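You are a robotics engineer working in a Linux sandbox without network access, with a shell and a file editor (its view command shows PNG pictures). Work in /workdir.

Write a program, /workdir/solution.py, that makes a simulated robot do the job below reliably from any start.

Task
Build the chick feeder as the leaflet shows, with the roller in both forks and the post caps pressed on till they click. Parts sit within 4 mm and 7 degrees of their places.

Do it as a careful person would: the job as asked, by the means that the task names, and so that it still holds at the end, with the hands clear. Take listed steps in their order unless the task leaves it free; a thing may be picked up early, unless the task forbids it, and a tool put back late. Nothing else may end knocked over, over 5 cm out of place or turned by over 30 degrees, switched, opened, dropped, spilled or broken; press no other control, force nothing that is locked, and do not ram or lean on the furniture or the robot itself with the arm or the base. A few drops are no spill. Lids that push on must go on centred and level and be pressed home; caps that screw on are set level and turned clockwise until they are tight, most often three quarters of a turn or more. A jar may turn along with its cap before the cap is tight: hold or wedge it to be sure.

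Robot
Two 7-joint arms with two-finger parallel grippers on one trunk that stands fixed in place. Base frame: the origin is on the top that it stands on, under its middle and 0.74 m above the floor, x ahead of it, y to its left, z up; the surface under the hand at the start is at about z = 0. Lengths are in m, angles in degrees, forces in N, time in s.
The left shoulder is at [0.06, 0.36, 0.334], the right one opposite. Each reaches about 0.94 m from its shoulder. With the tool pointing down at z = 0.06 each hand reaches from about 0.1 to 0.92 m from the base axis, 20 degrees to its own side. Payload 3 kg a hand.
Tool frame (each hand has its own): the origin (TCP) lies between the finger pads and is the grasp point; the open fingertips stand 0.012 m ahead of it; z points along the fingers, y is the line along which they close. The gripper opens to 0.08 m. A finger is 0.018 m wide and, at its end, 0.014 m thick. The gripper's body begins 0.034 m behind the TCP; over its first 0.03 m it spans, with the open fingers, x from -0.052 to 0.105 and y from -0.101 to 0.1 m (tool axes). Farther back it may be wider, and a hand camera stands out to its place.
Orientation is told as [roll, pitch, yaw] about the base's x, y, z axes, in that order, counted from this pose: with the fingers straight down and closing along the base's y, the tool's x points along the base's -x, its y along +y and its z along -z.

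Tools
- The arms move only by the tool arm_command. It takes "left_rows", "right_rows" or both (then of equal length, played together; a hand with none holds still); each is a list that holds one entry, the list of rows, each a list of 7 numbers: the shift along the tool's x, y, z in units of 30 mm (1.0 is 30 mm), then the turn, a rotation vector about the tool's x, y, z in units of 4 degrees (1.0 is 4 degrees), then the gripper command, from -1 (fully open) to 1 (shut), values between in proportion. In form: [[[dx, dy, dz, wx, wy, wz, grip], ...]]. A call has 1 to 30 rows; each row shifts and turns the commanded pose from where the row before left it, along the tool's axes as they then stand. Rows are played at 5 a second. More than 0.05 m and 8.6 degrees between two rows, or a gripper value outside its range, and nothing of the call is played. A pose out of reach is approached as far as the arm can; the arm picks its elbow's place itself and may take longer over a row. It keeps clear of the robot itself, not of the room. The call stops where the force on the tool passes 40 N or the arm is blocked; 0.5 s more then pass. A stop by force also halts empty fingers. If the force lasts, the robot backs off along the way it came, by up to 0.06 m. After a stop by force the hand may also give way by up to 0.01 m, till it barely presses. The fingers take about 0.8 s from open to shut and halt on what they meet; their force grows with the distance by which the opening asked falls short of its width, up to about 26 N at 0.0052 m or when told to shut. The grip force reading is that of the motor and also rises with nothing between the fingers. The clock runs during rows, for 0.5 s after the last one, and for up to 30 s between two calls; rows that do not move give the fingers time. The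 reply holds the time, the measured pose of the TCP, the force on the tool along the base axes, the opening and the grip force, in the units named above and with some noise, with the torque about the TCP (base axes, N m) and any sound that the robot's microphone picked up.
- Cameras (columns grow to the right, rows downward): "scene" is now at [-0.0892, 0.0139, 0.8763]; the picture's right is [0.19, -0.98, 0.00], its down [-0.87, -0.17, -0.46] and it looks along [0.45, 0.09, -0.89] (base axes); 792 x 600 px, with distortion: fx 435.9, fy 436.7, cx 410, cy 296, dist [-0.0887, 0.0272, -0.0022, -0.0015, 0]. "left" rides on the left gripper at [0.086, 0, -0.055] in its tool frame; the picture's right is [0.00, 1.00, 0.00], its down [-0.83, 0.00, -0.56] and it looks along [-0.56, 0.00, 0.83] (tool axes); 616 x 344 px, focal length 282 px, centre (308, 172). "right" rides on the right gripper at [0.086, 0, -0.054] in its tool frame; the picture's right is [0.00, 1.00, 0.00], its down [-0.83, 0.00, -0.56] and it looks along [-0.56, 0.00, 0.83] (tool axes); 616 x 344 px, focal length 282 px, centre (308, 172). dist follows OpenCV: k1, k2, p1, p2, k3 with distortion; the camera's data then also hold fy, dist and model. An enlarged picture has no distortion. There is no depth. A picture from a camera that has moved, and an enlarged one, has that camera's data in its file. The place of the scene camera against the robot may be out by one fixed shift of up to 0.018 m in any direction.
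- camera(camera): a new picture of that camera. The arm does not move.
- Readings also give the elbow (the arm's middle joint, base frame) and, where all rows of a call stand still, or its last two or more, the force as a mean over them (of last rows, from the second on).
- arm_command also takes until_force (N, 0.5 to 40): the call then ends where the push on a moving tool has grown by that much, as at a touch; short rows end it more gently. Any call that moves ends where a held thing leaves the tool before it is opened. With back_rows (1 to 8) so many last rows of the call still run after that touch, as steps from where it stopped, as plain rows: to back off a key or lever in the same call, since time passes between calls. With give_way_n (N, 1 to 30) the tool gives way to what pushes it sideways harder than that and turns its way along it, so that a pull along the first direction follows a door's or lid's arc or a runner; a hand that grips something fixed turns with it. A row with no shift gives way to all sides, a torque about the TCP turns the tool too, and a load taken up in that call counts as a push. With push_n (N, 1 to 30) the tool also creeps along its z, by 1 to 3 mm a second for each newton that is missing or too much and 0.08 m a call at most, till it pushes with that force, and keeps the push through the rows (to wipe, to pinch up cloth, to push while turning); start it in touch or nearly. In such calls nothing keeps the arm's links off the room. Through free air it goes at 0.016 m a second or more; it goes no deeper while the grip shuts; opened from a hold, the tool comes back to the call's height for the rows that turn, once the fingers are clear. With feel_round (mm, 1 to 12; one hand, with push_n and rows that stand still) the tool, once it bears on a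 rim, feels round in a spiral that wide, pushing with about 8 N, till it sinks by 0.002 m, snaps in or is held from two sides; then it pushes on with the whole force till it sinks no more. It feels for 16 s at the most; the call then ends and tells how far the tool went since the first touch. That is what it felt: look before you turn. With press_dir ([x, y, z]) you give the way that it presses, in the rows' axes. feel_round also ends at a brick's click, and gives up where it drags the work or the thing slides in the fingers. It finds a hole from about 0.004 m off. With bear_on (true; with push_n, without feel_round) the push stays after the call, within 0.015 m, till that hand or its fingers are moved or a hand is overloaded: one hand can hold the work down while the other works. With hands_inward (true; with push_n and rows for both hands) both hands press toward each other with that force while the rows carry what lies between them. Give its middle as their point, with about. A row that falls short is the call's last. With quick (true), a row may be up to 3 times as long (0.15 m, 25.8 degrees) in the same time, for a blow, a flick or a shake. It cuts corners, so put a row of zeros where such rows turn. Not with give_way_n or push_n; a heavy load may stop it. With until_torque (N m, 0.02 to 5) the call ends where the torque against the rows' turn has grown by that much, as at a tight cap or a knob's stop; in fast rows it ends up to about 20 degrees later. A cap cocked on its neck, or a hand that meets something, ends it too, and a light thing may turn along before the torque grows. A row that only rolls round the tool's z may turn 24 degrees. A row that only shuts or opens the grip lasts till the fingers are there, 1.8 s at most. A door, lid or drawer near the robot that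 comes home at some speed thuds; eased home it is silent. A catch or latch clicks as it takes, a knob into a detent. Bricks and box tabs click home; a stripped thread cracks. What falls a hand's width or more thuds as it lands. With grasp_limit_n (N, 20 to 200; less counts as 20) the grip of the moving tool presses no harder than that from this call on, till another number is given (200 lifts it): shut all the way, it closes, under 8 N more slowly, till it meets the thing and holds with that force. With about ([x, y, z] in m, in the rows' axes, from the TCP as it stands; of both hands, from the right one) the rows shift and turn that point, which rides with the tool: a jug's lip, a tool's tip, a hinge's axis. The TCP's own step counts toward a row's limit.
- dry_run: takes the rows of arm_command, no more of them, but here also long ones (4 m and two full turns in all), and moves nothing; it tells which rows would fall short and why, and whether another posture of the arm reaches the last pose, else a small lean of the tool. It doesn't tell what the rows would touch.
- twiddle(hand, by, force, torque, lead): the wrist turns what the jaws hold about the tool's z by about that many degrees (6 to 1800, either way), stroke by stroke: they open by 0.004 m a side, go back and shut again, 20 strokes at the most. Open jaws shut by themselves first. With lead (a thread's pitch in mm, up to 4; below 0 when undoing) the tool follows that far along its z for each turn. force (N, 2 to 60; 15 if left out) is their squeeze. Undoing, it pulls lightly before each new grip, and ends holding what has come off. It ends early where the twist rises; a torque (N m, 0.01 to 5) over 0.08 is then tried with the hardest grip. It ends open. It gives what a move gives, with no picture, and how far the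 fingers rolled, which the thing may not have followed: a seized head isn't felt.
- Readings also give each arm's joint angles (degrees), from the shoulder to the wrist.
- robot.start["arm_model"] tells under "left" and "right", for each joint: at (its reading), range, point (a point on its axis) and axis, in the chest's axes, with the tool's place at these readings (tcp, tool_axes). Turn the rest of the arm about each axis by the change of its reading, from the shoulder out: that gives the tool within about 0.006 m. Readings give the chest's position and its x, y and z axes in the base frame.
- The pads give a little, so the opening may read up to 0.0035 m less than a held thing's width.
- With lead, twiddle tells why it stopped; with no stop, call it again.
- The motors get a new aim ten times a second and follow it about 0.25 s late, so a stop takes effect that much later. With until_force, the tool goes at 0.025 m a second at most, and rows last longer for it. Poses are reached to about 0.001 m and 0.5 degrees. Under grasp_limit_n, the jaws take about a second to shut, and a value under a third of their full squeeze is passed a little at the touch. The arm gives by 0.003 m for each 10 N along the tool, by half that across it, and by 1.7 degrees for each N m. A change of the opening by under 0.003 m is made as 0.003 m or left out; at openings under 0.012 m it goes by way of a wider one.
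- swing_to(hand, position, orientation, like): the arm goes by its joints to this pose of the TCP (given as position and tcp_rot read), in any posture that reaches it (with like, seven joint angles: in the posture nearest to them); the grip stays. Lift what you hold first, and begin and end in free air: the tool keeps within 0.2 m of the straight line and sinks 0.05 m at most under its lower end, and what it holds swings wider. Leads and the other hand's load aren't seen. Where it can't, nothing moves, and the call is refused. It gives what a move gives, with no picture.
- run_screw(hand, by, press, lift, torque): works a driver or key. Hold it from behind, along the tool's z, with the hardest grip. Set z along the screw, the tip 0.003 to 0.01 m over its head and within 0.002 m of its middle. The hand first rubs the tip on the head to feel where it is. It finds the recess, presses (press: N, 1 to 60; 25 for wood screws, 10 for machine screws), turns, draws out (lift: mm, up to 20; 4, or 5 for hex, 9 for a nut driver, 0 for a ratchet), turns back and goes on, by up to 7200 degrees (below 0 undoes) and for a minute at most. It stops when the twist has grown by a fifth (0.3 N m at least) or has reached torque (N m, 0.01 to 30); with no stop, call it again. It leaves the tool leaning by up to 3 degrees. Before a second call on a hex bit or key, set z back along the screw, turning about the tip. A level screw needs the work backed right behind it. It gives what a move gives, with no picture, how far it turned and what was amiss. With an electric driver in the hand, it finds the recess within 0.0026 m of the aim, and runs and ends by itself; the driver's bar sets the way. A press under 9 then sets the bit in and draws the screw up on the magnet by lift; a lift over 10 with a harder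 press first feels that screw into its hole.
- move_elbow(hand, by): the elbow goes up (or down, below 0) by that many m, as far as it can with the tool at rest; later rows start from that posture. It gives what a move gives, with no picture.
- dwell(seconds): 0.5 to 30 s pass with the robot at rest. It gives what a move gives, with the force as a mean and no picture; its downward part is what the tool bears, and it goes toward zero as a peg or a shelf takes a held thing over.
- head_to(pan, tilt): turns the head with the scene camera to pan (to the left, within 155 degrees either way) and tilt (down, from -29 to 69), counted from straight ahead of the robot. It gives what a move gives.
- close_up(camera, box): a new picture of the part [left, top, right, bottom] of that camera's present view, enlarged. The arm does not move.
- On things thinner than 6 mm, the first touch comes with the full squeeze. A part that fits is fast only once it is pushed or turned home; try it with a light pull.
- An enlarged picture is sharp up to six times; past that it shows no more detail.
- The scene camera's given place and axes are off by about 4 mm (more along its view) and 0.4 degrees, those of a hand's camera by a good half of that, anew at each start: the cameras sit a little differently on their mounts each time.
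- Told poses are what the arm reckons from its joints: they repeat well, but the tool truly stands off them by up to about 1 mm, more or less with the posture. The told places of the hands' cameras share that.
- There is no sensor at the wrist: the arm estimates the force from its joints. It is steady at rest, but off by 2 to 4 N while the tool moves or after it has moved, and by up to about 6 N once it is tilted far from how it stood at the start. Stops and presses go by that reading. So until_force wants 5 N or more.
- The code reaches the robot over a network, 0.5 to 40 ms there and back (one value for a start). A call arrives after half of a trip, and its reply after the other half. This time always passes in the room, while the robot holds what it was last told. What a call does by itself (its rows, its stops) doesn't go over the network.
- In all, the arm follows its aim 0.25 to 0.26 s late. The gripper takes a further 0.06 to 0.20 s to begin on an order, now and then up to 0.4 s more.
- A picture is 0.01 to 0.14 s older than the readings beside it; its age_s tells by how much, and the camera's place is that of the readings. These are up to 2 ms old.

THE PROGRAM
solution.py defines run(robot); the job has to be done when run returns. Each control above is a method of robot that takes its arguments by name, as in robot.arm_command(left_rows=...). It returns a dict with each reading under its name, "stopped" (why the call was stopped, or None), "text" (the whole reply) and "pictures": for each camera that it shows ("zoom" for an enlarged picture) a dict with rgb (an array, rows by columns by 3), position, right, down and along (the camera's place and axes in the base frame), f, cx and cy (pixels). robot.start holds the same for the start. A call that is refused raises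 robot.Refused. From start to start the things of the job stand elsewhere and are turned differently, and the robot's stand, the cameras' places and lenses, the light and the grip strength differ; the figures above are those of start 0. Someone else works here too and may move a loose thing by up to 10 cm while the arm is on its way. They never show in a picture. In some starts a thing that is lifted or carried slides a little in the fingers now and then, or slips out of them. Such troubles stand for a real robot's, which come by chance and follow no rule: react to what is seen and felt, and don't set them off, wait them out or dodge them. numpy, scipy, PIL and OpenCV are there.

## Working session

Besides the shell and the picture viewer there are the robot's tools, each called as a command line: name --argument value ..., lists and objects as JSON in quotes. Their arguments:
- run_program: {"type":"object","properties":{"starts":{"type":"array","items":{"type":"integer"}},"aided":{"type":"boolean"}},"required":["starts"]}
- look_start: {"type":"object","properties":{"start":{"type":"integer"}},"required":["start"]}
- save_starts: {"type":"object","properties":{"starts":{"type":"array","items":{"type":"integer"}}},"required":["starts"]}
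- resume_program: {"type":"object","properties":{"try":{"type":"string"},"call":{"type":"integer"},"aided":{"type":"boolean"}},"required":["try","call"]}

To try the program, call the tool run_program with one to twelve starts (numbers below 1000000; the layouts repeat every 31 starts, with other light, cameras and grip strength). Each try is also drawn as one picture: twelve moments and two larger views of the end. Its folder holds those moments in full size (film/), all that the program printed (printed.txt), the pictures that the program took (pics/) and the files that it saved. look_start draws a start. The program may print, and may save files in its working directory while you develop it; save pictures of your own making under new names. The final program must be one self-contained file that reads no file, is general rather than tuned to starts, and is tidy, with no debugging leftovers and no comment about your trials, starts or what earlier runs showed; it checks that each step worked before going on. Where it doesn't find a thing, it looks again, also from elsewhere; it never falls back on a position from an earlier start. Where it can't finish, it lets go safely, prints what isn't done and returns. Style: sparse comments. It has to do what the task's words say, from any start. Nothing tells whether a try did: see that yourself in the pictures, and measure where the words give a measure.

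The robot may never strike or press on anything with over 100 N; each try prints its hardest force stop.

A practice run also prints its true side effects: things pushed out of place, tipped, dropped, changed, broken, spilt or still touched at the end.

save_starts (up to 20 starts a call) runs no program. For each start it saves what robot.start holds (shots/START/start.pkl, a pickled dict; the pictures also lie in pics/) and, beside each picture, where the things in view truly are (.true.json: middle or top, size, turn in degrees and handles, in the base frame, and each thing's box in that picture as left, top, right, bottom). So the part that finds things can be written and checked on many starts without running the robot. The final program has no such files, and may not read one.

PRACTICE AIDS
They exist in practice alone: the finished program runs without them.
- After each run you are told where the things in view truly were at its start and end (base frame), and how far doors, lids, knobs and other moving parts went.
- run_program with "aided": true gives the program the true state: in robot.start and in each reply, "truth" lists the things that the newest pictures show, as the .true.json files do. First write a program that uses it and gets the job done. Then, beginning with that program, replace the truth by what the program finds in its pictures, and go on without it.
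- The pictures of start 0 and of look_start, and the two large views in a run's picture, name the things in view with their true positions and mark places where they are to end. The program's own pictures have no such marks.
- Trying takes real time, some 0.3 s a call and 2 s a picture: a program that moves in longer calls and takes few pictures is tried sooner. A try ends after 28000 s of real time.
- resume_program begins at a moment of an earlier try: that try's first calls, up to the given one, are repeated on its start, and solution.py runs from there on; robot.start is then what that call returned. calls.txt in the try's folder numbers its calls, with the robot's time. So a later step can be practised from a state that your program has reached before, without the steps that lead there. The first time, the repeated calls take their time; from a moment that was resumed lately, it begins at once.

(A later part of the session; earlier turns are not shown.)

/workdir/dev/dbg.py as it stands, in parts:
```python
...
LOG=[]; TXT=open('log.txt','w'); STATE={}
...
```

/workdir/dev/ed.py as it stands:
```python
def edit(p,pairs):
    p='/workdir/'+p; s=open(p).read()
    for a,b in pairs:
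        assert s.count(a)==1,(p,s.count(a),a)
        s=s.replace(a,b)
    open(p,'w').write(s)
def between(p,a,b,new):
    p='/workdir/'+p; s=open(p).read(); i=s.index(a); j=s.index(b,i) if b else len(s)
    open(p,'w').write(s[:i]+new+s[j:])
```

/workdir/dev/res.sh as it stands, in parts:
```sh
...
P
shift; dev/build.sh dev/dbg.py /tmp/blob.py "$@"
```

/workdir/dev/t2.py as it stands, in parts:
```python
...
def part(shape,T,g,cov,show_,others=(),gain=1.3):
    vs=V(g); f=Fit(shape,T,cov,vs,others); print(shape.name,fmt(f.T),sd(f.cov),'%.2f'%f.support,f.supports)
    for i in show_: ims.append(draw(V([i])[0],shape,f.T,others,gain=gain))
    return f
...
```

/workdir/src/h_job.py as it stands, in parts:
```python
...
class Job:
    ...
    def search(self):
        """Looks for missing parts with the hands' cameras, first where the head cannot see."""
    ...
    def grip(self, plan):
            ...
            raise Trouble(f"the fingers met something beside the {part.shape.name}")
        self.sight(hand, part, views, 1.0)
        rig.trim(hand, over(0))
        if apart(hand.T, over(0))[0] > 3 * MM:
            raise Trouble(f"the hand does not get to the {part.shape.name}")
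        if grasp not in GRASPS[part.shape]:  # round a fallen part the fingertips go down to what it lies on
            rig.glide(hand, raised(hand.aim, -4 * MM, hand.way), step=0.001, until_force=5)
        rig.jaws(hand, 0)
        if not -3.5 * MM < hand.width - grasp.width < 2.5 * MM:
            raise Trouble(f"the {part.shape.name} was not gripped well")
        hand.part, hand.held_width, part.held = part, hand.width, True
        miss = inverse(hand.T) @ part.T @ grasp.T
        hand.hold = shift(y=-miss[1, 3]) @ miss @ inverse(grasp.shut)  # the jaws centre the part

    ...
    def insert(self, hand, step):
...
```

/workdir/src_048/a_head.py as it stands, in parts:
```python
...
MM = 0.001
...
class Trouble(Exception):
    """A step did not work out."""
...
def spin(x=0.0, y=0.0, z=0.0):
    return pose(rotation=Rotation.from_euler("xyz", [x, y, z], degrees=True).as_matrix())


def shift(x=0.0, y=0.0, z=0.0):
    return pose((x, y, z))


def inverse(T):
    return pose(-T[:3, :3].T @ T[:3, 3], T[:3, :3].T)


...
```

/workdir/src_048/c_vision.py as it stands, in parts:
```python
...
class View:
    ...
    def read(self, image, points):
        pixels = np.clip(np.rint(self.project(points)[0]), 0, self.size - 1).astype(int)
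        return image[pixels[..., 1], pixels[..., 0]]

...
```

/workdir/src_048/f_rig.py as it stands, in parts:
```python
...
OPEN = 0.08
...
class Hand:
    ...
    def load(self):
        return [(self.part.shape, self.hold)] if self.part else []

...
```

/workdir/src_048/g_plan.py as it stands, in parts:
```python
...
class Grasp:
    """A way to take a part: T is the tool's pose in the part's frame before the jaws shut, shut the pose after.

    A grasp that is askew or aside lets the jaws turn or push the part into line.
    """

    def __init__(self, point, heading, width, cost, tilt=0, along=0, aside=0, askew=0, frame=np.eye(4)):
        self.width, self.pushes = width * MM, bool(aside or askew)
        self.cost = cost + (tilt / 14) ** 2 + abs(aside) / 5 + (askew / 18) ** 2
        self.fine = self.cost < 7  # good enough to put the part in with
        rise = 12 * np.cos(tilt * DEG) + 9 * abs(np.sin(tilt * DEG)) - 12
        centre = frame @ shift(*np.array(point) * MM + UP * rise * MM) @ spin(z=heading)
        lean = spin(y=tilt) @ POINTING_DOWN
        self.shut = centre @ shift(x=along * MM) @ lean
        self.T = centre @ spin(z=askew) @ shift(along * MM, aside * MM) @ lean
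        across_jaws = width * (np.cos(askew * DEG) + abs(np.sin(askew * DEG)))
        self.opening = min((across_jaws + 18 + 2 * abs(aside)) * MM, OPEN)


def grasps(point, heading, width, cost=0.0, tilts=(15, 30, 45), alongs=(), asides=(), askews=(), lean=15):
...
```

resume_program --try "051_start161" --call 509 --aided true

```text
start 161: the program ran to its end; ended at 755 s after 32 calls; force stops 0; side effects: none; picture: runs/052_start161/film.png
truly, at the start (base frame, m): feed trough middle [0.165, -0.14, 0.02], turned -104.0 degrees; wire hoop middle [0.415, -0.449, 0.052], turned -90.0 degrees; wire hoop middle [0.415, -0.493, 0.052], turned -90.0 degrees; wire hoop middle [0.415, -0.537, 0.052], turned -90.0 degrees; wire hoop middle [0.415, -0.581, 0.052], turned -90.0 degrees; wire hoop middle [0.415, -0.625, 0.052], turned -90.0 degrees; trough divider middle [0.28, -0.45, 0.033], turned -90.0 degrees; forked post middle [0.375, 0.18, 0.076], turned -90.0 degrees; trough divider middle [0.28, -0.5, 0.033], turned -90.0 degrees; forked post middle [0.375, 0.105, 0.076], turned -90.0 degrees; guard roller middle [0.34, 0.035, 0.017], turned 0.0 degrees; post cap middle [0.225, -0.343, 0.009], turned -175.0 degrees; leaflet middle [0.638, -0.244, 0.133], turned -82.0 degrees; feeder base middle [0.385, -0.21, 0.019], turned -90.0 degrees
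truly, at the end (base frame, m): feed trough middle [0.385, -0.209, 0.051], turned -90.0 degrees; wire hoop middle [0.386, -0.305, 0.064], turned -90.0 degrees; wire hoop middle [0.385, -0.26, 0.064], turned -90.0 degrees; wire hoop middle [0.385, -0.114, 0.064], turned -90.0 degrees; wire hoop middle [0.385, -0.21, 0.064], turned -90.0 degrees; wire hoop middle [0.386, -0.162, 0.064], turned -90.0 degrees; trough divider middle [0.386, -0.185, 0.063], turned -90.0 degrees; forked post middle [0.385, -0.066, 0.087], turned -90.0 degrees; trough divider middle [0.386, -0.233, 0.063], turned -90.0 degrees; forked post middle [0.386, -0.353, 0.087], turned -90.0 degrees; guard roller middle [0.386, -0.208, 0.136], turned -90.0 degrees; post cap middle [0.386, -0.353, 0.16], turned -180.0 degrees; post cap middle [0.385, -0.066, 0.16], turned 90.0 degrees
~~~~~~~~~~~~~~~~~~~~~~~~~~~~~~^^^
IndexError: list index out of range
```

```bash
cd /workdir; tail -22 runs/052_start161/log.txt | cut -c1-170; cd dev; python3 - <<'E'
import pickle
L=pickle.load(open('../runs/052_start161/log.pkl','rb'))
print(L[-1]['cam'],[x['name'] for x in L[-1]['truth']])
E
```

```text
  enter 0 True -6.3
  #535 t=746 arm_c r {'until_force': 10} [387.1 -65.7 166.1] F [-0.1, -1.0, 7.1] w 0.033  
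  lower ->0.1 (entry 8) False
  #536 t=750 arm_c r {'until_force': 24} [386.8 -66.5 164.8] F [-0.5, -0.2, 2.8] w 0.033 stopped in row 13 (right hand): the force on the tool changed by as much as was a
  let go, spring 0.0
  BUILT cap 0.85 [0.00 0.00 0.00][0.00 0.00 0.00] err[1.5 -0.6 0.3] tilt 0
Traceback (most recent call last):
  File "solution.py", line 2345, in run
    try: _run(spy)
         ~~~~^^^^^
  File "solution.py", line 2241, in run
    job.leave()
    ~~~~~~~~~^^
  File "solution.py", line 2371, in _l
    def _l(self): _leave(self); final_check(self.rig.robot)
                                ~~~~~~~~~~~^^^^^^^^^^^^^^^^
  File "solution.py", line 2363, in final_check
    b=[x for x in th if x['name']=='feeder base'][0]; B=shift(*b['centre'][:2],0)@spin(z=b['yaw']); out=[]
      ~~~~~~~~~~~~~~~~~~~~~~~~~~~~~~~~~~~~~~~~~~~^^^
IndexError: list index out of range

END t=755 calls 541 real 36 cpu 4
scene ['feed trough', 'wire hoop', 'wire hoop', 'wire hoop', 'wire hoop', 'wire hoop', 'trough divider', 'forked post', 'trough divider', 'forked post', 'guard roller', 'post cap', 'post cap']
```

```bash
cd /workdir/dev && python3 - <<'E'
from ed import *
edit('dev/dbg.py',[("""    b=[x for x in th if x['name']=='feeder base'][0]; B=shift(*b['centre'][:2],0)@spin(z=b['yaw']); out=[]
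""","""    b=[x for e in LOG for x in e['truth'] or [] if x['name']=='feeder base']; out=[]
    if not b: return
    B=shift(*b[0]['centre'][:2],0)@spin(z=b[0]['yaw'])
""")])
E
cd ..; grep -nE "!!|FETCH|fetched|sight|until_force|PICK cap" runs/051_start164/log.txt | sed -n '/FETCH/,$p' | head -32 | cut -c1-180; grep -n -B7 "does not get to" runs/051_start160/log.txt | cut -c1-180
```

```text
2:FETCH cap [64.9 -73.0 0.0][0.0 0.0 123.3]
3:#41 t=94 PICK cap left cost 11.6 tool [0.0 0.0 17.9][0.0 30.0 -142.0] part [64.9 -73.0 0.0][0.0 0.0 123.3]
4:  sight pic 17 0.88 0.83 [-0.84 0.49 -0.19][0.00 0.00 -0.44] err[0.1 -0.5 -0.2] tilt 0
5:  sight pic 18 0.70 0.62 [-0.14 -0.09 -0.41][-0.01 0.02 0.19] err[-0.0 -0.6 -0.6] tilt 0
6:  #54 t=122 arm_c l {'until_force': 7} [64.0 -72.3 16.1] F [2.4, 2.4, 0.4] w 0.0661  
7:  sight pic 19 0.64 0.66 [0.11 -0.04 -0.20][0.09 0.02 -0.08] err[0.1 -0.6 -0.8] tilt 0
8:  !! Trouble the cap was not gripped well
10:FETCH cap [64.1 -72.6 -0.8][-0.0 -0.1 122.9]
11:#68 t=132 PICK cap left cost 14.5 tool [-7.4 9.5 17.9][0.0 30.0 -142.0] part [64.1 -72.6 -0.8][-0.0 -0.1 122.9]
12:  sight pic 27 0.91 0.86 [0.02 -0.15 0.63][-0.09 -0.04 0.10] err[0.1 -0.8 -0.2] tilt 0
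13:  sight pic 28 0.81 0.88 [0.02 0.11 -0.29][0.08 -0.11 0.26] err[0.1 -0.7 -0.5] tilt 0
14:  #77 t=160 arm_c l {'until_force': 7} [60.3 -84.1 17.5] F [1.9, 2.1, -0.8] w 0.08  
15:  sight pic 29 0.69 0.77 [0.09 0.06 -0.35][0.07 0.07 0.03] err[0.2 -0.6 -0.8] tilt 0
16:  !! Trouble the cap was not gripped well
18:FETCH cap [64.2 -72.6 -0.8][-0.1 -0.1 123.3]
19:#90 t=170 PICK cap left cost 15.3 tool [0.0 0.0 17.9][0.0 30.0 -142.0] part [64.2 -72.6 -0.8][-0.1 -0.1 123.3]
20:  !! Moved the cap has been moved
23:  sight pic 45 0.80 0.82 [-0.51 0.40 -0.52][0.01 -0.07 0.01] err[0.4 0.4 -0.5] tilt 0
24:  sight pic 46 0.77 0.79 [0.03 -0.15 -0.25][-0.07 -0.03 -0.00] err[0.4 0.3 -0.8] tilt 0
25:  #112 t=218 arm_c l {'until_force': 7} [179.8 -32.5 27.0] F [0.9, 2.4, -0.9] w 0.0737  
26:  sight pic 47 0.79 0.80 [0.09 0.04 0.11][0.04 -0.06 -0.02] err[0.5 0.3 -0.7] tilt 0
29:  #120 t=228 arm_c l {'until_force': 8} [384.9 5.2 69.0] F [0.5, 3.0, -0.2] w 0.056  
31:  #126 t=232 arm_c l {'until_force': 6} [385.7 5.1 60.0] F [1.2, 3.0, 0.5] w 0.056  
34:  #127 t=234 arm_c l {'until_force': 10} [385.9 4.8 58.1] F [0.3, 5.1, 5.6] w 0.056  
39:  sight pic 55 0.80 0.81 [0.42 -0.40 0.02][-0.07 0.01 0.80] err[-0.5 0.1 0.0] tilt 0
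40:  sight pic 56 0.57 0.67 [1.07 -0.19 -1.20][0.05 -0.03 -0.10] err[0.6 -0.1 -1.2] tilt 0
41:  sight pic 57 0.73 0.70 [-0.02 -0.02 0.10][0.05 -0.06 0.05] err[0.5 -0.1 -1.1] tilt 0
42:  #143 t=250 arm_c l {'until_force': 7} [280.1 -199.9 54.6] F [-0.2, 2.0, -0.5] w 0.0232  
43:  sight pic 58 0.76 0.73 [0.06 0.04 -0.04][-0.03 0.02 -0.11] err[0.6 -0.1 -1.1] tilt 0
46:  #153 t=260 arm_c l {'until_force': 8} [385.8 15.2 126.6] F [0.8, 3.5, 1.5] w 0.0038  
48:  #161 t=266 arm_c l {'until_force': 6} [385.7 15.5 116.6] F [0.0, 1.5, 0.3] w 0.0038  
51:  #162 t=270 arm_c l {'until_force': 10} [386.1 15.3 99.1] F [0.7, 2.8, 1.9] w 0.0038 stopped in row 17 (left hand): the force on the tool changed by as much as was asked; the c
217-  sight pic 155 0.78 0.85 [-0.77 -2.13 -0.13][0.05 -0.09 0.30] err[-1.1 -0.4 -0.1] tilt 0
218-  sight pic 156 0.69 0.74 [0.44 -0.11 0.62][-0.01 -0.08 -0.45] err[-0.7 -0.5 0.5] tilt 0
219-  #478 t=604 arm_c l {'until_force': 7} [198.2 -385.8 22.6] F [1.3, 0.9, 1.3] w 0.052  ["left hand out of reach, approached as far as the arm can: row 9 (row 9: the arm would m
220-  sight pic 157 0.72 0.70 [0.10 -0.09 0.09][0.08 -0.18 -0.01] err[-0.7 -0.6 0.6] tilt 0
221-  #480 t=605 arm_c l {} [198.2 -385.9 22.9] F [1.4, 0.9, 1.3] w 0.052  ["left hand out of reach, approached as far as the arm can: row 1 (row 1: the arm would meet the robot's 
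222-  #481 t=605 arm_c l {} [198.1 -385.9 22.8] F [1.3, 0.8, 1.4] w 0.052  ["left hand out of reach, approached as far as the arm can: row 1 (row 1: the arm would meet the robot's 
223-  #482 t=606 arm_c l {} [198.1 -385.9 22.8] F [1.4, 0.8, 1.3] w 0.052  ["left hand out of reach, approached as far as the arm can: row 1 (row 1: the arm would meet the robot's 
224:  !! Trouble the hand does not get to the cap
```

```bash
cd /workdir; sed -n 20,22p runs/051_start164/log.txt | cut -c1-200; grep -n "PICK cap" runs/051_start164/log.txt | tail -2 | cut -c1-150; python3 - <<'E'
import glob,re,collections
C=collections.Counter()
for f in sorted(glob.glob('runs/0[2-5]*/log.txt')):
    t=open(f).read().split('\n')
    for i,l in enumerate(t):
        m=re.search(r'PICK cap \w+ cost ([\d.]+) tool \[(.*?)\]\[(.*?)\]',l)
        if not m: continue
        r=[float(x) for x in m[3].split()]; ask=round(abs((r[2]+45)%90-45)); 
        if ask not in(20,38): continue
        res=next((x for x in t[i+1:] if '!!' in x and 'Refusal' not in x or 'held [' in x),'')
        C[ask,res.strip()[:38] if '!!' in res else 'held']+=1
        if ask==38: print(f.split('/')[1],m[1],r,res.strip()[:40])
print(C)
E
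```

```text
  !! Moved the cap has been moved
  REVIEWED t=200 pic 45 [('trough', '[173 1 0]'), ('divider', '[280 -249 4]'), ('divider', '[279 -200 4]'), ('post', '[375 355 3]'), ('post', '[374 430 3]'), ('roller', '[341 286 15]'), ('cap', '[244 
#105 t=200 PICK trough left cost 4.5 tool [-35.0 0.0 27.9][0.0 15.0 180.0] part [172.9 1.0 0.0][0.0 0.0 102.0]
219:#488 t=640 PICK cap left cost 3.2 tool [0.0 0.0 16.9][0.0 -15.0 -90.0] part [60.6 -86.3 0.0][0.0 0.0 -142.5]
235:#520 t=683 PICK cap left cost 5.0 tool [0.0 0.0 16.9][0.0 -15.0 -20.0] part [244.3 -426.4 0.0][0.0 0.0 -100.2]
024_start6 7.8 [0.0, 15.0, 142.0] !! Moved the cap has been moved
024_start9 18.2 [0.0, 30.0, -142.0] !! Trouble the cap was not gripped well
024_start9 22.3 [-0.0, 30.0, -128.0] !! Moved the cap has been moved
027_start6 8.0 [0.0, 15.0, -128.0] !! Trouble the left hand fell short by 2
027_start9 18.3 [0.0, 30.0, -142.0] !! Trouble the cap was not gripped well
027_start9 20.8 [0.0, 30.0, -142.0] !! Moved the cap has been moved
034_start71 11.6 [0.0, 30.0, -142.0] !! Trouble the cap was not gripped well
034_start71 13.7 [0.0, 30.0, -142.0] !! Trouble the cap was not gripped well
034_start71 16.0 [0.0, -0.0, -38.0] !! Moved the cap has been moved
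037_start9 13.8 [0.0, 30.0, 128.0] !! Trouble the cap was not gripped well
037_start9 17.0 [0.0, 30.0, 128.0] !! Moved the cap has been moved
038_start102 11.6 [0.0, 30.0, -142.0] !! Trouble the cap was not gripped well
038_start102 14.5 [0.0, 30.0, -142.0] !! Trouble the cap was not gripped well
038_start102 15.2 [0.0, 30.0, -142.0] !! Moved the cap has been moved
044_start130 9.1 [0.0, 15.0, -128.0] held [33.1] hold vs nominal [0.42 -0.04 
051_start161 8.1 [0.0, 15.0, -128.0] held [33.3] hold vs nominal [0.53 0.03 0
051_start164 11.6 [0.0, 30.0, -142.0] !! Trouble the cap was not gripped well
051_start164 14.5 [0.0, 30.0, -142.0] !! Trouble the cap was not gripped well
051_start164 15.3 [0.0, 30.0, -142.0] !! Moved the cap has been moved
Counter({(20, 'held'): 32, (38, '!! Trouble the cap was not gripped wel'): 9, (38, '!! Moved the cap has been moved'): 7, (20, '!! Moved the cap lies otherwise than i'): 4, (20, '!! Trouble the hand does not get to th'): 4, (20, '!! Trouble there is no clear way for t'): 2, (38, 'held'): 2, (20, '!! Trouble the left arm cannot swing t'): 1, (20, '!! Blocked there is no clear way for t'): 1, (38, '!! Trouble the left hand fell short by'): 1, (20, '!! Moved the cap has been moved'): 1})
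```

```bash
cd /workdir/dev && python3 - <<'E'
from ed import *
edit('src/g_plan.py',[("""    A grasp that is askew or aside lets the jaws turn or push the part into line.
""","""    A grasp that is askew or aside lets the jaws turn or push the part into line; far askew, they may hold its corners.
"""),
("""        self.fine = self.cost < 7  # good enough to put the part in with
""","""        cornered = abs(askew) > 30
        self.fine = self.cost < 7 and not cornered  # good enough to put the part in with
"""),
("""        self.opening = min((across_jaws + 18 + 2 * abs(aside)) * MM, OPEN)
""","""        self.opening = min((across_jaws + 18 + 2 * abs(aside)) * MM, OPEN)
        self.outcomes = [(self.width, self.shut)] + [((across_jaws - 1.5) * MM, self.T @ shift(y=-aside * MM))] * cornered
""")])
edit('src/h_job.py',[("""        if not -3.5 * MM < hand.width - grasp.width < 2.5 * MM:
            raise Trouble(f"the {part.shape.name} was not gripped well")
""","""        shut = next((T for width, T in grasp.outcomes if -3.5 * MM < hand.width - width < 2.5 * MM), None)
        if shut is None:
            raise Trouble(f"the {part.shape.name} was not gripped well: the jaws are {hand.width / MM:.0f} mm apart")
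"""),
("""@ miss @ inverse(grasp.shut)  # the jaws centre the part""","""@ miss @ inverse(shut)  # the jaws centre the part""")])
E
python3 - <<'E'
import sys; sys.path.insert(0,'/workdir/dev')
import os; os.chdir('/workdir/dev')
from load import *
a=Grasp((0,0,15),90,34,0,30,13,12,38); b=Grasp((0,0,15),90,34,0,30,13,0,38)
print(np.abs(a.outcomes[1][1]-b.T).max(), a.outcomes[1][0], a.fine)
E
cd /workdir; dev/build.sh dev/dbg.py
```

```text
0.0 0.046224855783700926 False
```

run_program --starts '[195,192,171,172,173,174]' --aided true

```text
start 195: the program ran to its end; ended at 680 s after 521 calls; force stops 0; side effects: none; picture: runs/053_start195/film.png
truly, at the start (base frame, m): feed trough middle [0.172, 0.001, 0.02], turned 102.0 degrees; wire hoop middle [0.415, -0.199, 0.052], turned -90.0 degrees; wire hoop middle [0.415, -0.243, 0.052], turned -90.0 degrees; wire hoop middle [0.415, -0.287, 0.052], turned -90.0 degrees; wire hoop middle [0.415, -0.331, 0.052], turned -90.0 degrees; wire hoop middle [0.415, -0.375, 0.052], turned -90.0 degrees; trough divider middle [0.28, -0.2, 0.033], turned -90.0 degrees; forked post middle [0.375, 0.43, 0.076], turned -90.0 degrees; trough divider middle [0.28, -0.25, 0.033], turned -90.0 degrees; forked post middle [0.375, 0.355, 0.076], turned -90.0 degrees; guard roller middle [0.34, 0.285, 0.017], turned 0.0 degrees; post cap middle [0.064, -0.072, 0.009], turned 33.0 degrees; post cap middle [0.245, -0.428, 0.009], turned -100.0 degrees; leaflet middle [0.653, -0.063, 0.133], turned -97.0 degrees; feeder base middle [0.385, 0.04, 0.019], turned -90.0 degrees
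truly, at the end (base frame, m): feed trough middle [0.386, 0.04, 0.051], turned 90.0 degrees; wire hoop middle [0.385, -0.055, 0.064], turned -90.0 degrees; wire hoop middle [0.385, -0.009, 0.064], turned -90.0 degrees; wire hoop middle [0.385, 0.038, 0.064], turned -90.0 degrees; wire hoop middle [0.386, 0.086, 0.064], turned -90.0 degrees; wire hoop middle [0.385, 0.136, 0.064], turned -90.0 degrees; trough divider middle [0.386, 0.016, 0.063], turned -90.0 degrees; forked post middle [0.385, 0.183, 0.087], turned -90.0 degrees; trough divider middle [0.386, 0.064, 0.063], turned -90.0 degrees; forked post middle [0.385, -0.104, 0.087], turned -90.0 degrees; guard roller middle [0.386, 0.042, 0.136], turned -90.0 degrees; post cap middle [0.385, -0.105, 0.16], turned 91.0 degrees; post cap middle [0.385, 0.183, 0.16], turned -180.0 degrees
The feeder is built.

start 192: the program ran to its end; ended at 821 s after 584 calls; force stops 0; side effects: none; picture: runs/053_start192/film.png
truly, at the start (base frame, m): feed trough middle [0.165, -0.14, 0.02], turned -104.0 degrees; wire hoop middle [0.415, -0.449, 0.052], turned -90.0 degrees; wire hoop middle [0.415, -0.493, 0.052], turned -90.0 degrees; wire hoop middle [0.415, -0.537, 0.052], turned -90.0 degrees; wire hoop middle [0.415, -0.581, 0.052], turned -90.0 degrees; wire hoop middle [0.415, -0.625, 0.052], turned -90.0 degrees; trough divider middle [0.28, -0.45, 0.033], turned -90.0 degrees; forked post middle [0.375, 0.18, 0.076], turned -90.0 degrees; trough divider middle [0.28, -0.5, 0.033], turned -90.0 degrees; forked post middle [0.375, 0.105, 0.076], turned -90.0 degrees; guard roller middle [0.34, 0.035, 0.017], turned 0.0 degrees; post cap middle [0.225, -0.343, 0.009], turned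 -175.0 degrees; leaflet middle [0.638, -0.244, 0.133], turned -82.0 degrees; feeder base middle [0.385, -0.21, 0.019], turned -90.0 degrees
truly, at the end (base frame, m): feed trough middle [0.385, -0.209, 0.051], turned -90.0 degrees; wire hoop middle [0.386, -0.114, 0.064], turned -90.0 degrees; wire hoop middle [0.385, -0.308, 0.064], turned -90.0 degrees; wire hoop middle [0.385, -0.26, 0.064], turned -90.0 degrees; wire hoop middle [0.386, -0.21, 0.064], turned -90.0 degrees; wire hoop middle [0.385, -0.162, 0.064], turned -90.0 degrees; trough divider middle [0.386, -0.185, 0.063], turned -90.0 degrees; forked post middle [0.385, -0.067, 0.087], turned -90.0 degrees; trough divider middle [0.386, -0.233, 0.063], turned -90.0 degrees; forked post middle [0.385, -0.353, 0.087], turned -90.0 degrees; guard roller middle [0.385, -0.209, 0.136], turned -90.0 degrees; post cap middle [0.385, -0.353, 0.16], turned -90.0 degrees; post cap middle [0.385, -0.067, 0.16], turned 0.0 degrees
The feeder is built.

start 171: the program ran to its end; ended at 667 s after 515 calls; force stops 0; side effects: none; picture: runs/053_start171/film.png
truly, at the start (base frame, m): feed trough middle [0.168, -0.089, 0.02], turned 76.0 degrees; wire hoop middle [0.365, -0.299, 0.052], turned -90.0 degrees; wire hoop middle [0.365, -0.343, 0.052], turned -90.0 degrees; wire hoop middle [0.365, -0.387, 0.052], turned -90.0 degrees; wire hoop middle [0.365, -0.431, 0.052], turned -90.0 degrees; wire hoop middle [0.365, -0.475, 0.052], turned -90.0 degrees; trough divider middle [0.23, -0.3, 0.033], turned -90.0 degrees; forked post middle [0.325, 0.33, 0.076], turned -90.0 degrees; trough divider middle [0.23, -0.35, 0.033], turned -90.0 degrees; forked post middle [0.325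, 0.255, 0.076], turned -90.0 degrees; guard roller middle [0.086, 0.143, 0.013], turned -27.0 degrees; post cap middle [0.184, -0.254, 0.009], turned 155.0 degrees; leaflet middle [0.604, -0.128, 0.133], turned -99.0 degrees; feeder base middle [0.335, -0.06, 0.019], turned -90.0 degrees
truly, at the end (base frame, m): feed trough middle [0.335, -0.06, 0.051], turned 90.0 degrees; wire hoop middle [0.336, -0.156, 0.064], turned -90.0 degrees; wire hoop middle [0.335, -0.108, 0.064], turned -90.0 degrees; wire hoop middle [0.335, -0.014, 0.064], turned -90.0 degrees; wire hoop middle [0.335, -0.06, 0.064], turned -90.0 degrees; wire hoop middle [0.335, 0.036, 0.064], turned -90.0 degrees; trough divider middle [0.335, -0.085, 0.063], turned -90.0 degrees; forked post middle [0.335, 0.083, 0.087], turned -90.0 degrees; trough divider middle [0.335, -0.036, 0.063], turned -90.0 degrees; forked post middle [0.336, -0.203, 0.087], turned -90.0 degrees; guard roller middle [0.336, -0.058, 0.136], turned -90.0 degrees; post cap middle [0.336, -0.203, 0.16], turned -180.0 degrees; post cap middle [0.335, 0.083, 0.16], turned 90.0 degrees
The feeder is built.

start 172: the program ran to its end; ended at 674 s after 531 calls; force stops 0; side effects: none; picture: runs/053_start172/film.png
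truly, at the start (base frame, m): feed trough middle [0.138, 0.053, 0.02], turned -107.0 degrees; wire hoop middle [0.415, -0.249, 0.052], turned -90.0 degrees; wire hoop middle [0.415, -0.293, 0.052], turned -90.0 degrees; wire hoop middle [0.415, -0.337, 0.052], turned -90.0 degrees; wire hoop middle [0.415, -0.381, 0.052], turned -90.0 degrees; wire hoop middle [0.415, -0.425, 0.052], turned -90.0 degrees; trough divider middle [0.28, -0.25, 0.033], turned -90.0 degrees; forked post middle [0.375, 0.38, 0.076], turned -90.0 degrees; trough divider middle [0.28, -0.3, 0.033], turned -90.0 degrees; forked post middle [0.375, 0.305, 0.076], turned -90.0 degrees; guard roller middle [0.504, 0.026, 0.013], turned -98.0 degrees; post cap middle [0.304, -0.406, 0.009], turned 64.0 degrees; post cap middle [0.119, -0.195, 0.009], turned -3.0 degrees; leaflet middle [0.666, -0.072, 0.133], turned -88.0 degrees; feeder base middle [0.385, -0.01, 0.019], turned -90.0 degrees
truly, at the end (base frame, m): feed trough middle [0.386, -0.01, 0.051], turned -90.0 degrees; wire hoop middle [0.385, -0.107, 0.064], turned -90.0 degrees; wire hoop middle [0.385, -0.056, 0.064], turned -90.0 degrees; wire hoop middle [0.385, -0.009, 0.064], turned -90.0 degrees; wire hoop middle [0.385, 0.087, 0.064], turned -90.0 degrees; wire hoop middle [0.385, 0.039, 0.064], turned -90.0 degrees; trough divider middle [0.386, -0.034, 0.063], turned -90.0 degrees; forked post middle [0.385, 0.133, 0.087], turned -90.0 degrees; trough divider middle [0.386, 0.014, 0.063], turned -90.0 degrees; forked post middle [0.385, -0.153, 0.087], turned -90.0 degrees; guard roller middle [0.385, -0.01, 0.136], turned -90.0 degrees; post cap middle [0.385, 0.133, 0.16], turned 1.0 degrees; post cap middle [0.385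, -0.153, 0.16], turned -1.0 degrees
The feeder is built.

start 173: the program ran to its end; ended at 606 s after 502 calls; force stops 0; side effects: none; picture: runs/053_start173/film.png
truly, at the start (base frame, m): feed trough middle [0.134, 0.129, 0.02], turned 90.0 degrees; wire hoop middle [0.415, -0.05, 0.052], turned -90.0 degrees; wire hoop middle [0.415, -0.094, 0.052], turned -90.0 degrees; wire hoop middle [0.415, -0.138, 0.052], turned -90.0 degrees; wire hoop middle [0.415, -0.182, 0.052], turned -90.0 degrees; wire hoop middle [0.415, -0.226, 0.052], turned -90.0 degrees; trough divider middle [0.28, -0.05, 0.033], turned -90.0 degrees; forked post middle [0.375, 0.58, 0.076], turned -90.0 degrees; trough divider middle [0.28, -0.1, 0.033], turned -90.0 degrees; forked post middle [0.375, 0.505, 0.076], turned -90.0 degrees; guard roller middle [0.265, 0.17, 0.013], turned -95.0 degrees; post cap middle [0.196, -0.105, 0.009], turned -38.0 degrees; post cap middle [0.056, -0.179, 0.009], turned -87.0 degrees; leaflet middle [0.653, 0.135, 0.133], turned -94.0 degrees; feeder base middle [0.385, 0.19, 0.019], turned -90.0 degrees
truly, at the end (base frame, m): feed trough middle [0.386, 0.19, 0.051], turned 90.0 degrees; wire hoop middle [0.386, 0.094, 0.064], turned -91.0 degrees; wire hoop middle [0.386, 0.143, 0.064], turned -90.0 degrees; wire hoop middle [0.386, 0.238, 0.064], turned -90.0 degrees; wire hoop middle [0.386, 0.192, 0.064], turned -90.0 degrees; wire hoop middle [0.385, 0.287, 0.064], turned -90.0 degrees; trough divider middle [0.387, 0.167, 0.063], turned -90.0 degrees; forked post middle [0.386, 0.047, 0.087], turned 90.0 degrees; trough divider middle [0.387, 0.214, 0.063], turned -90.0 degrees; forked post middle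 [0.385, 0.333, 0.087], turned -90.0 degrees; guard roller middle [0.385, 0.191, 0.136], turned -90.0 degrees; post cap middle [0.386, 0.047, 0.16], turned 0.0 degrees; post cap middle [0.385, 0.333, 0.16], turned 180.0 degrees
The feeder is built.

start 174: the program ran to its end; ended at 587 s after 486 calls; force stops 0; side effects: none; picture: runs/053_start174/film.png
truly, at the start (base frame, m): feed trough middle [0.176, 0.002, 0.02], turned 100.0 degrees; wire hoop middle [0.415, -0.249, 0.052], turned -90.0 degrees; wire hoop middle [0.415, -0.293, 0.052], turned -90.0 degrees; wire hoop middle [0.415, -0.337, 0.052], turned -90.0 degrees; wire hoop middle [0.415, -0.381, 0.052], turned -90.0 degrees; wire hoop middle [0.415, -0.425, 0.052], turned -90.0 degrees; trough divider middle [0.28, -0.25, 0.033], turned -90.0 degrees; forked post middle [0.375, 0.38, 0.076], turned -90.0 degrees; trough divider middle [0.28, -0.3, 0.033], turned -90.0 degrees; forked post middle [0.375, 0.305, 0.076], turned -90.0 degrees; guard roller middle [0.528, 0.249, 0.013], turned 89.0 degrees; post cap middle [0.32, -0.354, 0.009], turned -5.0 degrees; post cap middle [0.316, -0.455, 0.009], turned -134.0 degrees; leaflet middle [0.643, -0.14, 0.133], turned -91.0 degrees; feeder base middle [0.385, -0.01, 0.019], turned -90.0 degrees
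truly, at the end (base frame, m): feed trough middle [0.386, -0.01, 0.051], turned 90.0 degrees; wire hoop middle [0.386, -0.106, 0.064], turned -90.0 degrees; wire hoop middle [0.385, -0.056, 0.064], turned -90.0 degrees; wire hoop middle [0.385, -0.012, 0.064], turned -90.0 degrees; wire hoop middle [0.385, 0.086, 0.064], turned -90.0 degrees; wire hoop middle [0.386, 0.038, 0.064], turned -90.0 degrees; trough divider middle [0.386, -0.034, 0.063], turned -90.0 degrees; forked post middle [0.385, 0.133, 0.087], turned -90.0 degrees; trough divider middle [0.386, 0.013, 0.063], turned -90.0 degrees; forked post middle [0.385, -0.153, 0.087], turned -90.0 degrees; guard roller middle [0.385, -0.01, 0.136], turned 90.0 degrees; post cap middle [0.385, 0.133, 0.16], turned 0.0 degrees; post cap middle [0.385, -0.153, 0.16], turned -90.0 degrees
The feeder is built.
```

```bash
cd /workdir && cp -r src src_053 2>/dev/null; ls; cat dev/s.sh; dev/s.sh 053 | head -150
```

```text
dev
pics
runs
shots
solution.py
src
src_024
src_027
src_033
src_034
src_037
src_038
src_040
src_043
src_044
src_046
src_048
src_053
start0
#!/bin/sh
# s.sh RUNPREFIX : short summary of each log of that call
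for d in /workdir/runs/$1*/; do echo "== $(basename $d) built $(grep -c BUILT $d/log.txt) snaps $(grep -c snap $d/log.txt) $(tail -1 $d/log.txt)"; grep -E "!!|REFUSED|FINAL|FETCH|fetched|Error|enter [1-9]|enter . False|thud|missing \['" $d/log.txt | sed 's/^ *//' | cut -c1-${W:-110} | uniq -c | sed 's/^ *1 / /' | head -${N:-10}; done
== 053_start171 built 13 snaps 2 END t=667 calls 515 real 753 cpu 118
 FETCH cap [183.8 -255.1 0.0][0.0 0.0 154.5]
 fetched False [183.8 -255.1 0.0][0.0 0.0 154.5]
 FETCH cap [183.8 -255.1 0.0][0.0 0.0 154.5]
 fetched True [150.0 -161.0 0.0][-0.1 -0.0 154.7]
 enter 0 False -0.6
 enter 1 True -5.9
 #484 REFUSED swing_to {'hand': 'right', 'position': [0.5156454644097085, -0.215500168235558, 0.171447023532971
 !! Refusal the right arm cannot swing there: it found no way there; nothing moved
 FINAL trough 0.0/0 divider 1.0/0 hoop 2.0/3 post 1.1/0 roller 2.2/0 cap 1.0/0
== 053_start172 built 13 snaps 2 END t=674 calls 531 real 722 cpu 112
 FETCH roller [504.2 25.7 15.0][0.0 0.0 -98.1]
 !! Dropped the roller slipped out of the fingers
 FETCH roller [504.6 26.1 13.9][0.0 0.1 -97.6]
 !! Dropped the roller slipped out of the fingers
 FINAL trough 1.0/0 divider 1.0/0 hoop 2.0/2 post 0.5/0 roller 0.0/18 cap 0.0/0
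== 053_start173 built 13 snaps 2 END t=606 calls 502 real 698 cpu 82
 FETCH roller [264.2 170.4 15.0][0.0 0.0 -95.5]
 fetched True [230.3 159.8 13.0][-0.2 -0.1 -95.4]
 enter 0 False -2.3
 enter 1 True -6.4
 #472 REFUSED swing_to {'hand': 'left', 'position': [0.05595307713698421, -0.17909144649006067, 0.1019204813213
 !! Refusal the left arm cannot swing there: it found no way there; nothing moved
 FINAL trough 1.0/0 divider 2.2/0 hoop 2.2/3 post 1.1/0 roller 1.0/0 cap 1.0/0
== 053_start174 built 13 snaps 2 END t=587 calls 486 real 631 cpu 76
 !! Moved the cap lies otherwise than it seemed
 FINAL trough 1.0/0 divider 1.4/0 hoop 2.0/3 post 0.5/0 roller 0.0/0 cap 0.0/0
== 053_start192 built 13 snaps 2 END t=821 calls 584 real 927 cpu 229
 FETCH cap [225.2 -343.0 0.0][0.0 0.0 95.0]
 !! Refusal the left hand fell short by 21 mm
 FETCH cap [225.6 -342.8 -0.3][0.0 0.0 95.1]
 !! Trouble the cap was not gripped well: the jaws are 41 mm apart
 FETCH cap [225.6 -342.3 -0.6][0.0 -0.0 94.9]
 #98 REFUSED swing_to {'hand': 'right', 'position': [0.46770576014000237, -0.5427830957786544, 0.17539489341672
 !! Refusal the right arm cannot swing there: it found no way there; nothing moved
 #100 REFUSED swing_to {'hand': 'right', 'position': [0.46770576014000237, -0.5427830957786544, 0.1753948934167
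 !! Refusal the right arm cannot swing there: it found no way there; nothing moved
 fetched True [590.7 -640.1 0.0][0.1 0.0 -174.8]
== 053_start195 built 13 snaps 2 END t=680 calls 521 real 704 cpu 111
 FETCH cap [64.7 -72.3 0.0][0.0 0.0 123.3]
 fetched True [230.7 160.2 0.0][0.2 0.0 153.1]
 !! Refusal the left hand fell short by 34 mm
 FINAL trough 1.0/0 divider 1.0/0 hoop 2.2/3 post 1.1/1 roller 2.2/0 cap 2.0/1
```

```bash
cd /workdir && cat dev/dbg.py | sed -n 1,200p | grep -n -A28 "FINAL" | head -80; ls runs/053_start172; grep -n "let go, spring" runs/053*/log.txt | awk '{print $NF, $0}' | sort -n | tail -5; N=30 dev/s.sh 053_start192
```

```text
128:    say('FINAL',*out)
129-_leave=Job.leave
130-def _l(self): _leave(self); final_check(self.rig.robot)
131-Job.leave=_l
132-wrap(Job,'let_go',lambda j,h:say('  let go, spring %.1f'%(apart(h.aim,h.T)[0]*1000)))
calls.txt
film
film.png
log.pkl
log.txt
pics
printed.txt
solution.py
state_107.pkl
state_135.pkl
state_164.pkl
state_194.pkl
state_227.pkl
state_264.pkl
state_294.pkl
state_326.pkl
state_35.pkl
state_357.pkl
state_387.pkl
state_418.pkl
state_456.pkl
state_492.pkl
state_70.pkl
4.2 runs/053_start195/log.txt:207:  let go, spring 4.2
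6.2 runs/053_start173/log.txt:160:  let go, spring 6.2
13.5 runs/053_start173/log.txt:233:  let go, spring 13.5
13.9 runs/053_start171/log.txt:237:  let go, spring 13.9
14.5 runs/053_start172/log.txt:252:  let go, spring 14.5
== 053_start192 built 13 snaps 2 END t=821 calls 584 real 927 cpu 229
 FETCH cap [225.2 -343.0 0.0][0.0 0.0 95.0]
 !! Refusal the left hand fell short by 21 mm
 FETCH cap [225.6 -342.8 -0.3][0.0 0.0 95.1]
 !! Trouble the cap was not gripped well: the jaws are 41 mm apart
 FETCH cap [225.6 -342.3 -0.6][0.0 -0.0 94.9]
 #98 REFUSED swing_to {'hand': 'right', 'position': [0.46770576014000237, -0.5427830957786544, 0.17539489341672
 !! Refusal the right arm cannot swing there: it found no way there; nothing moved
 #100 REFUSED swing_to {'hand': 'right', 'position': [0.46770576014000237, -0.5427830957786544, 0.1753948934167
 !! Refusal the right arm cannot swing there: it found no way there; nothing moved
 fetched True [590.7 -640.1 0.0][0.1 0.0 -174.8]
 FETCH cap [88.7 -560.6 0.0][0.0 0.0 123.2]
 !! Moved the cap has been moved
 FINAL trough 1.0/0 divider 1.4/0 hoop 2.0/3 post 0.5/0 roller 1.0/0 cap 0.0/0
```

```bash
cd /workdir && cat runs/053_start172/printed.txt | tail -40
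```

```text
The feeder is built.
```

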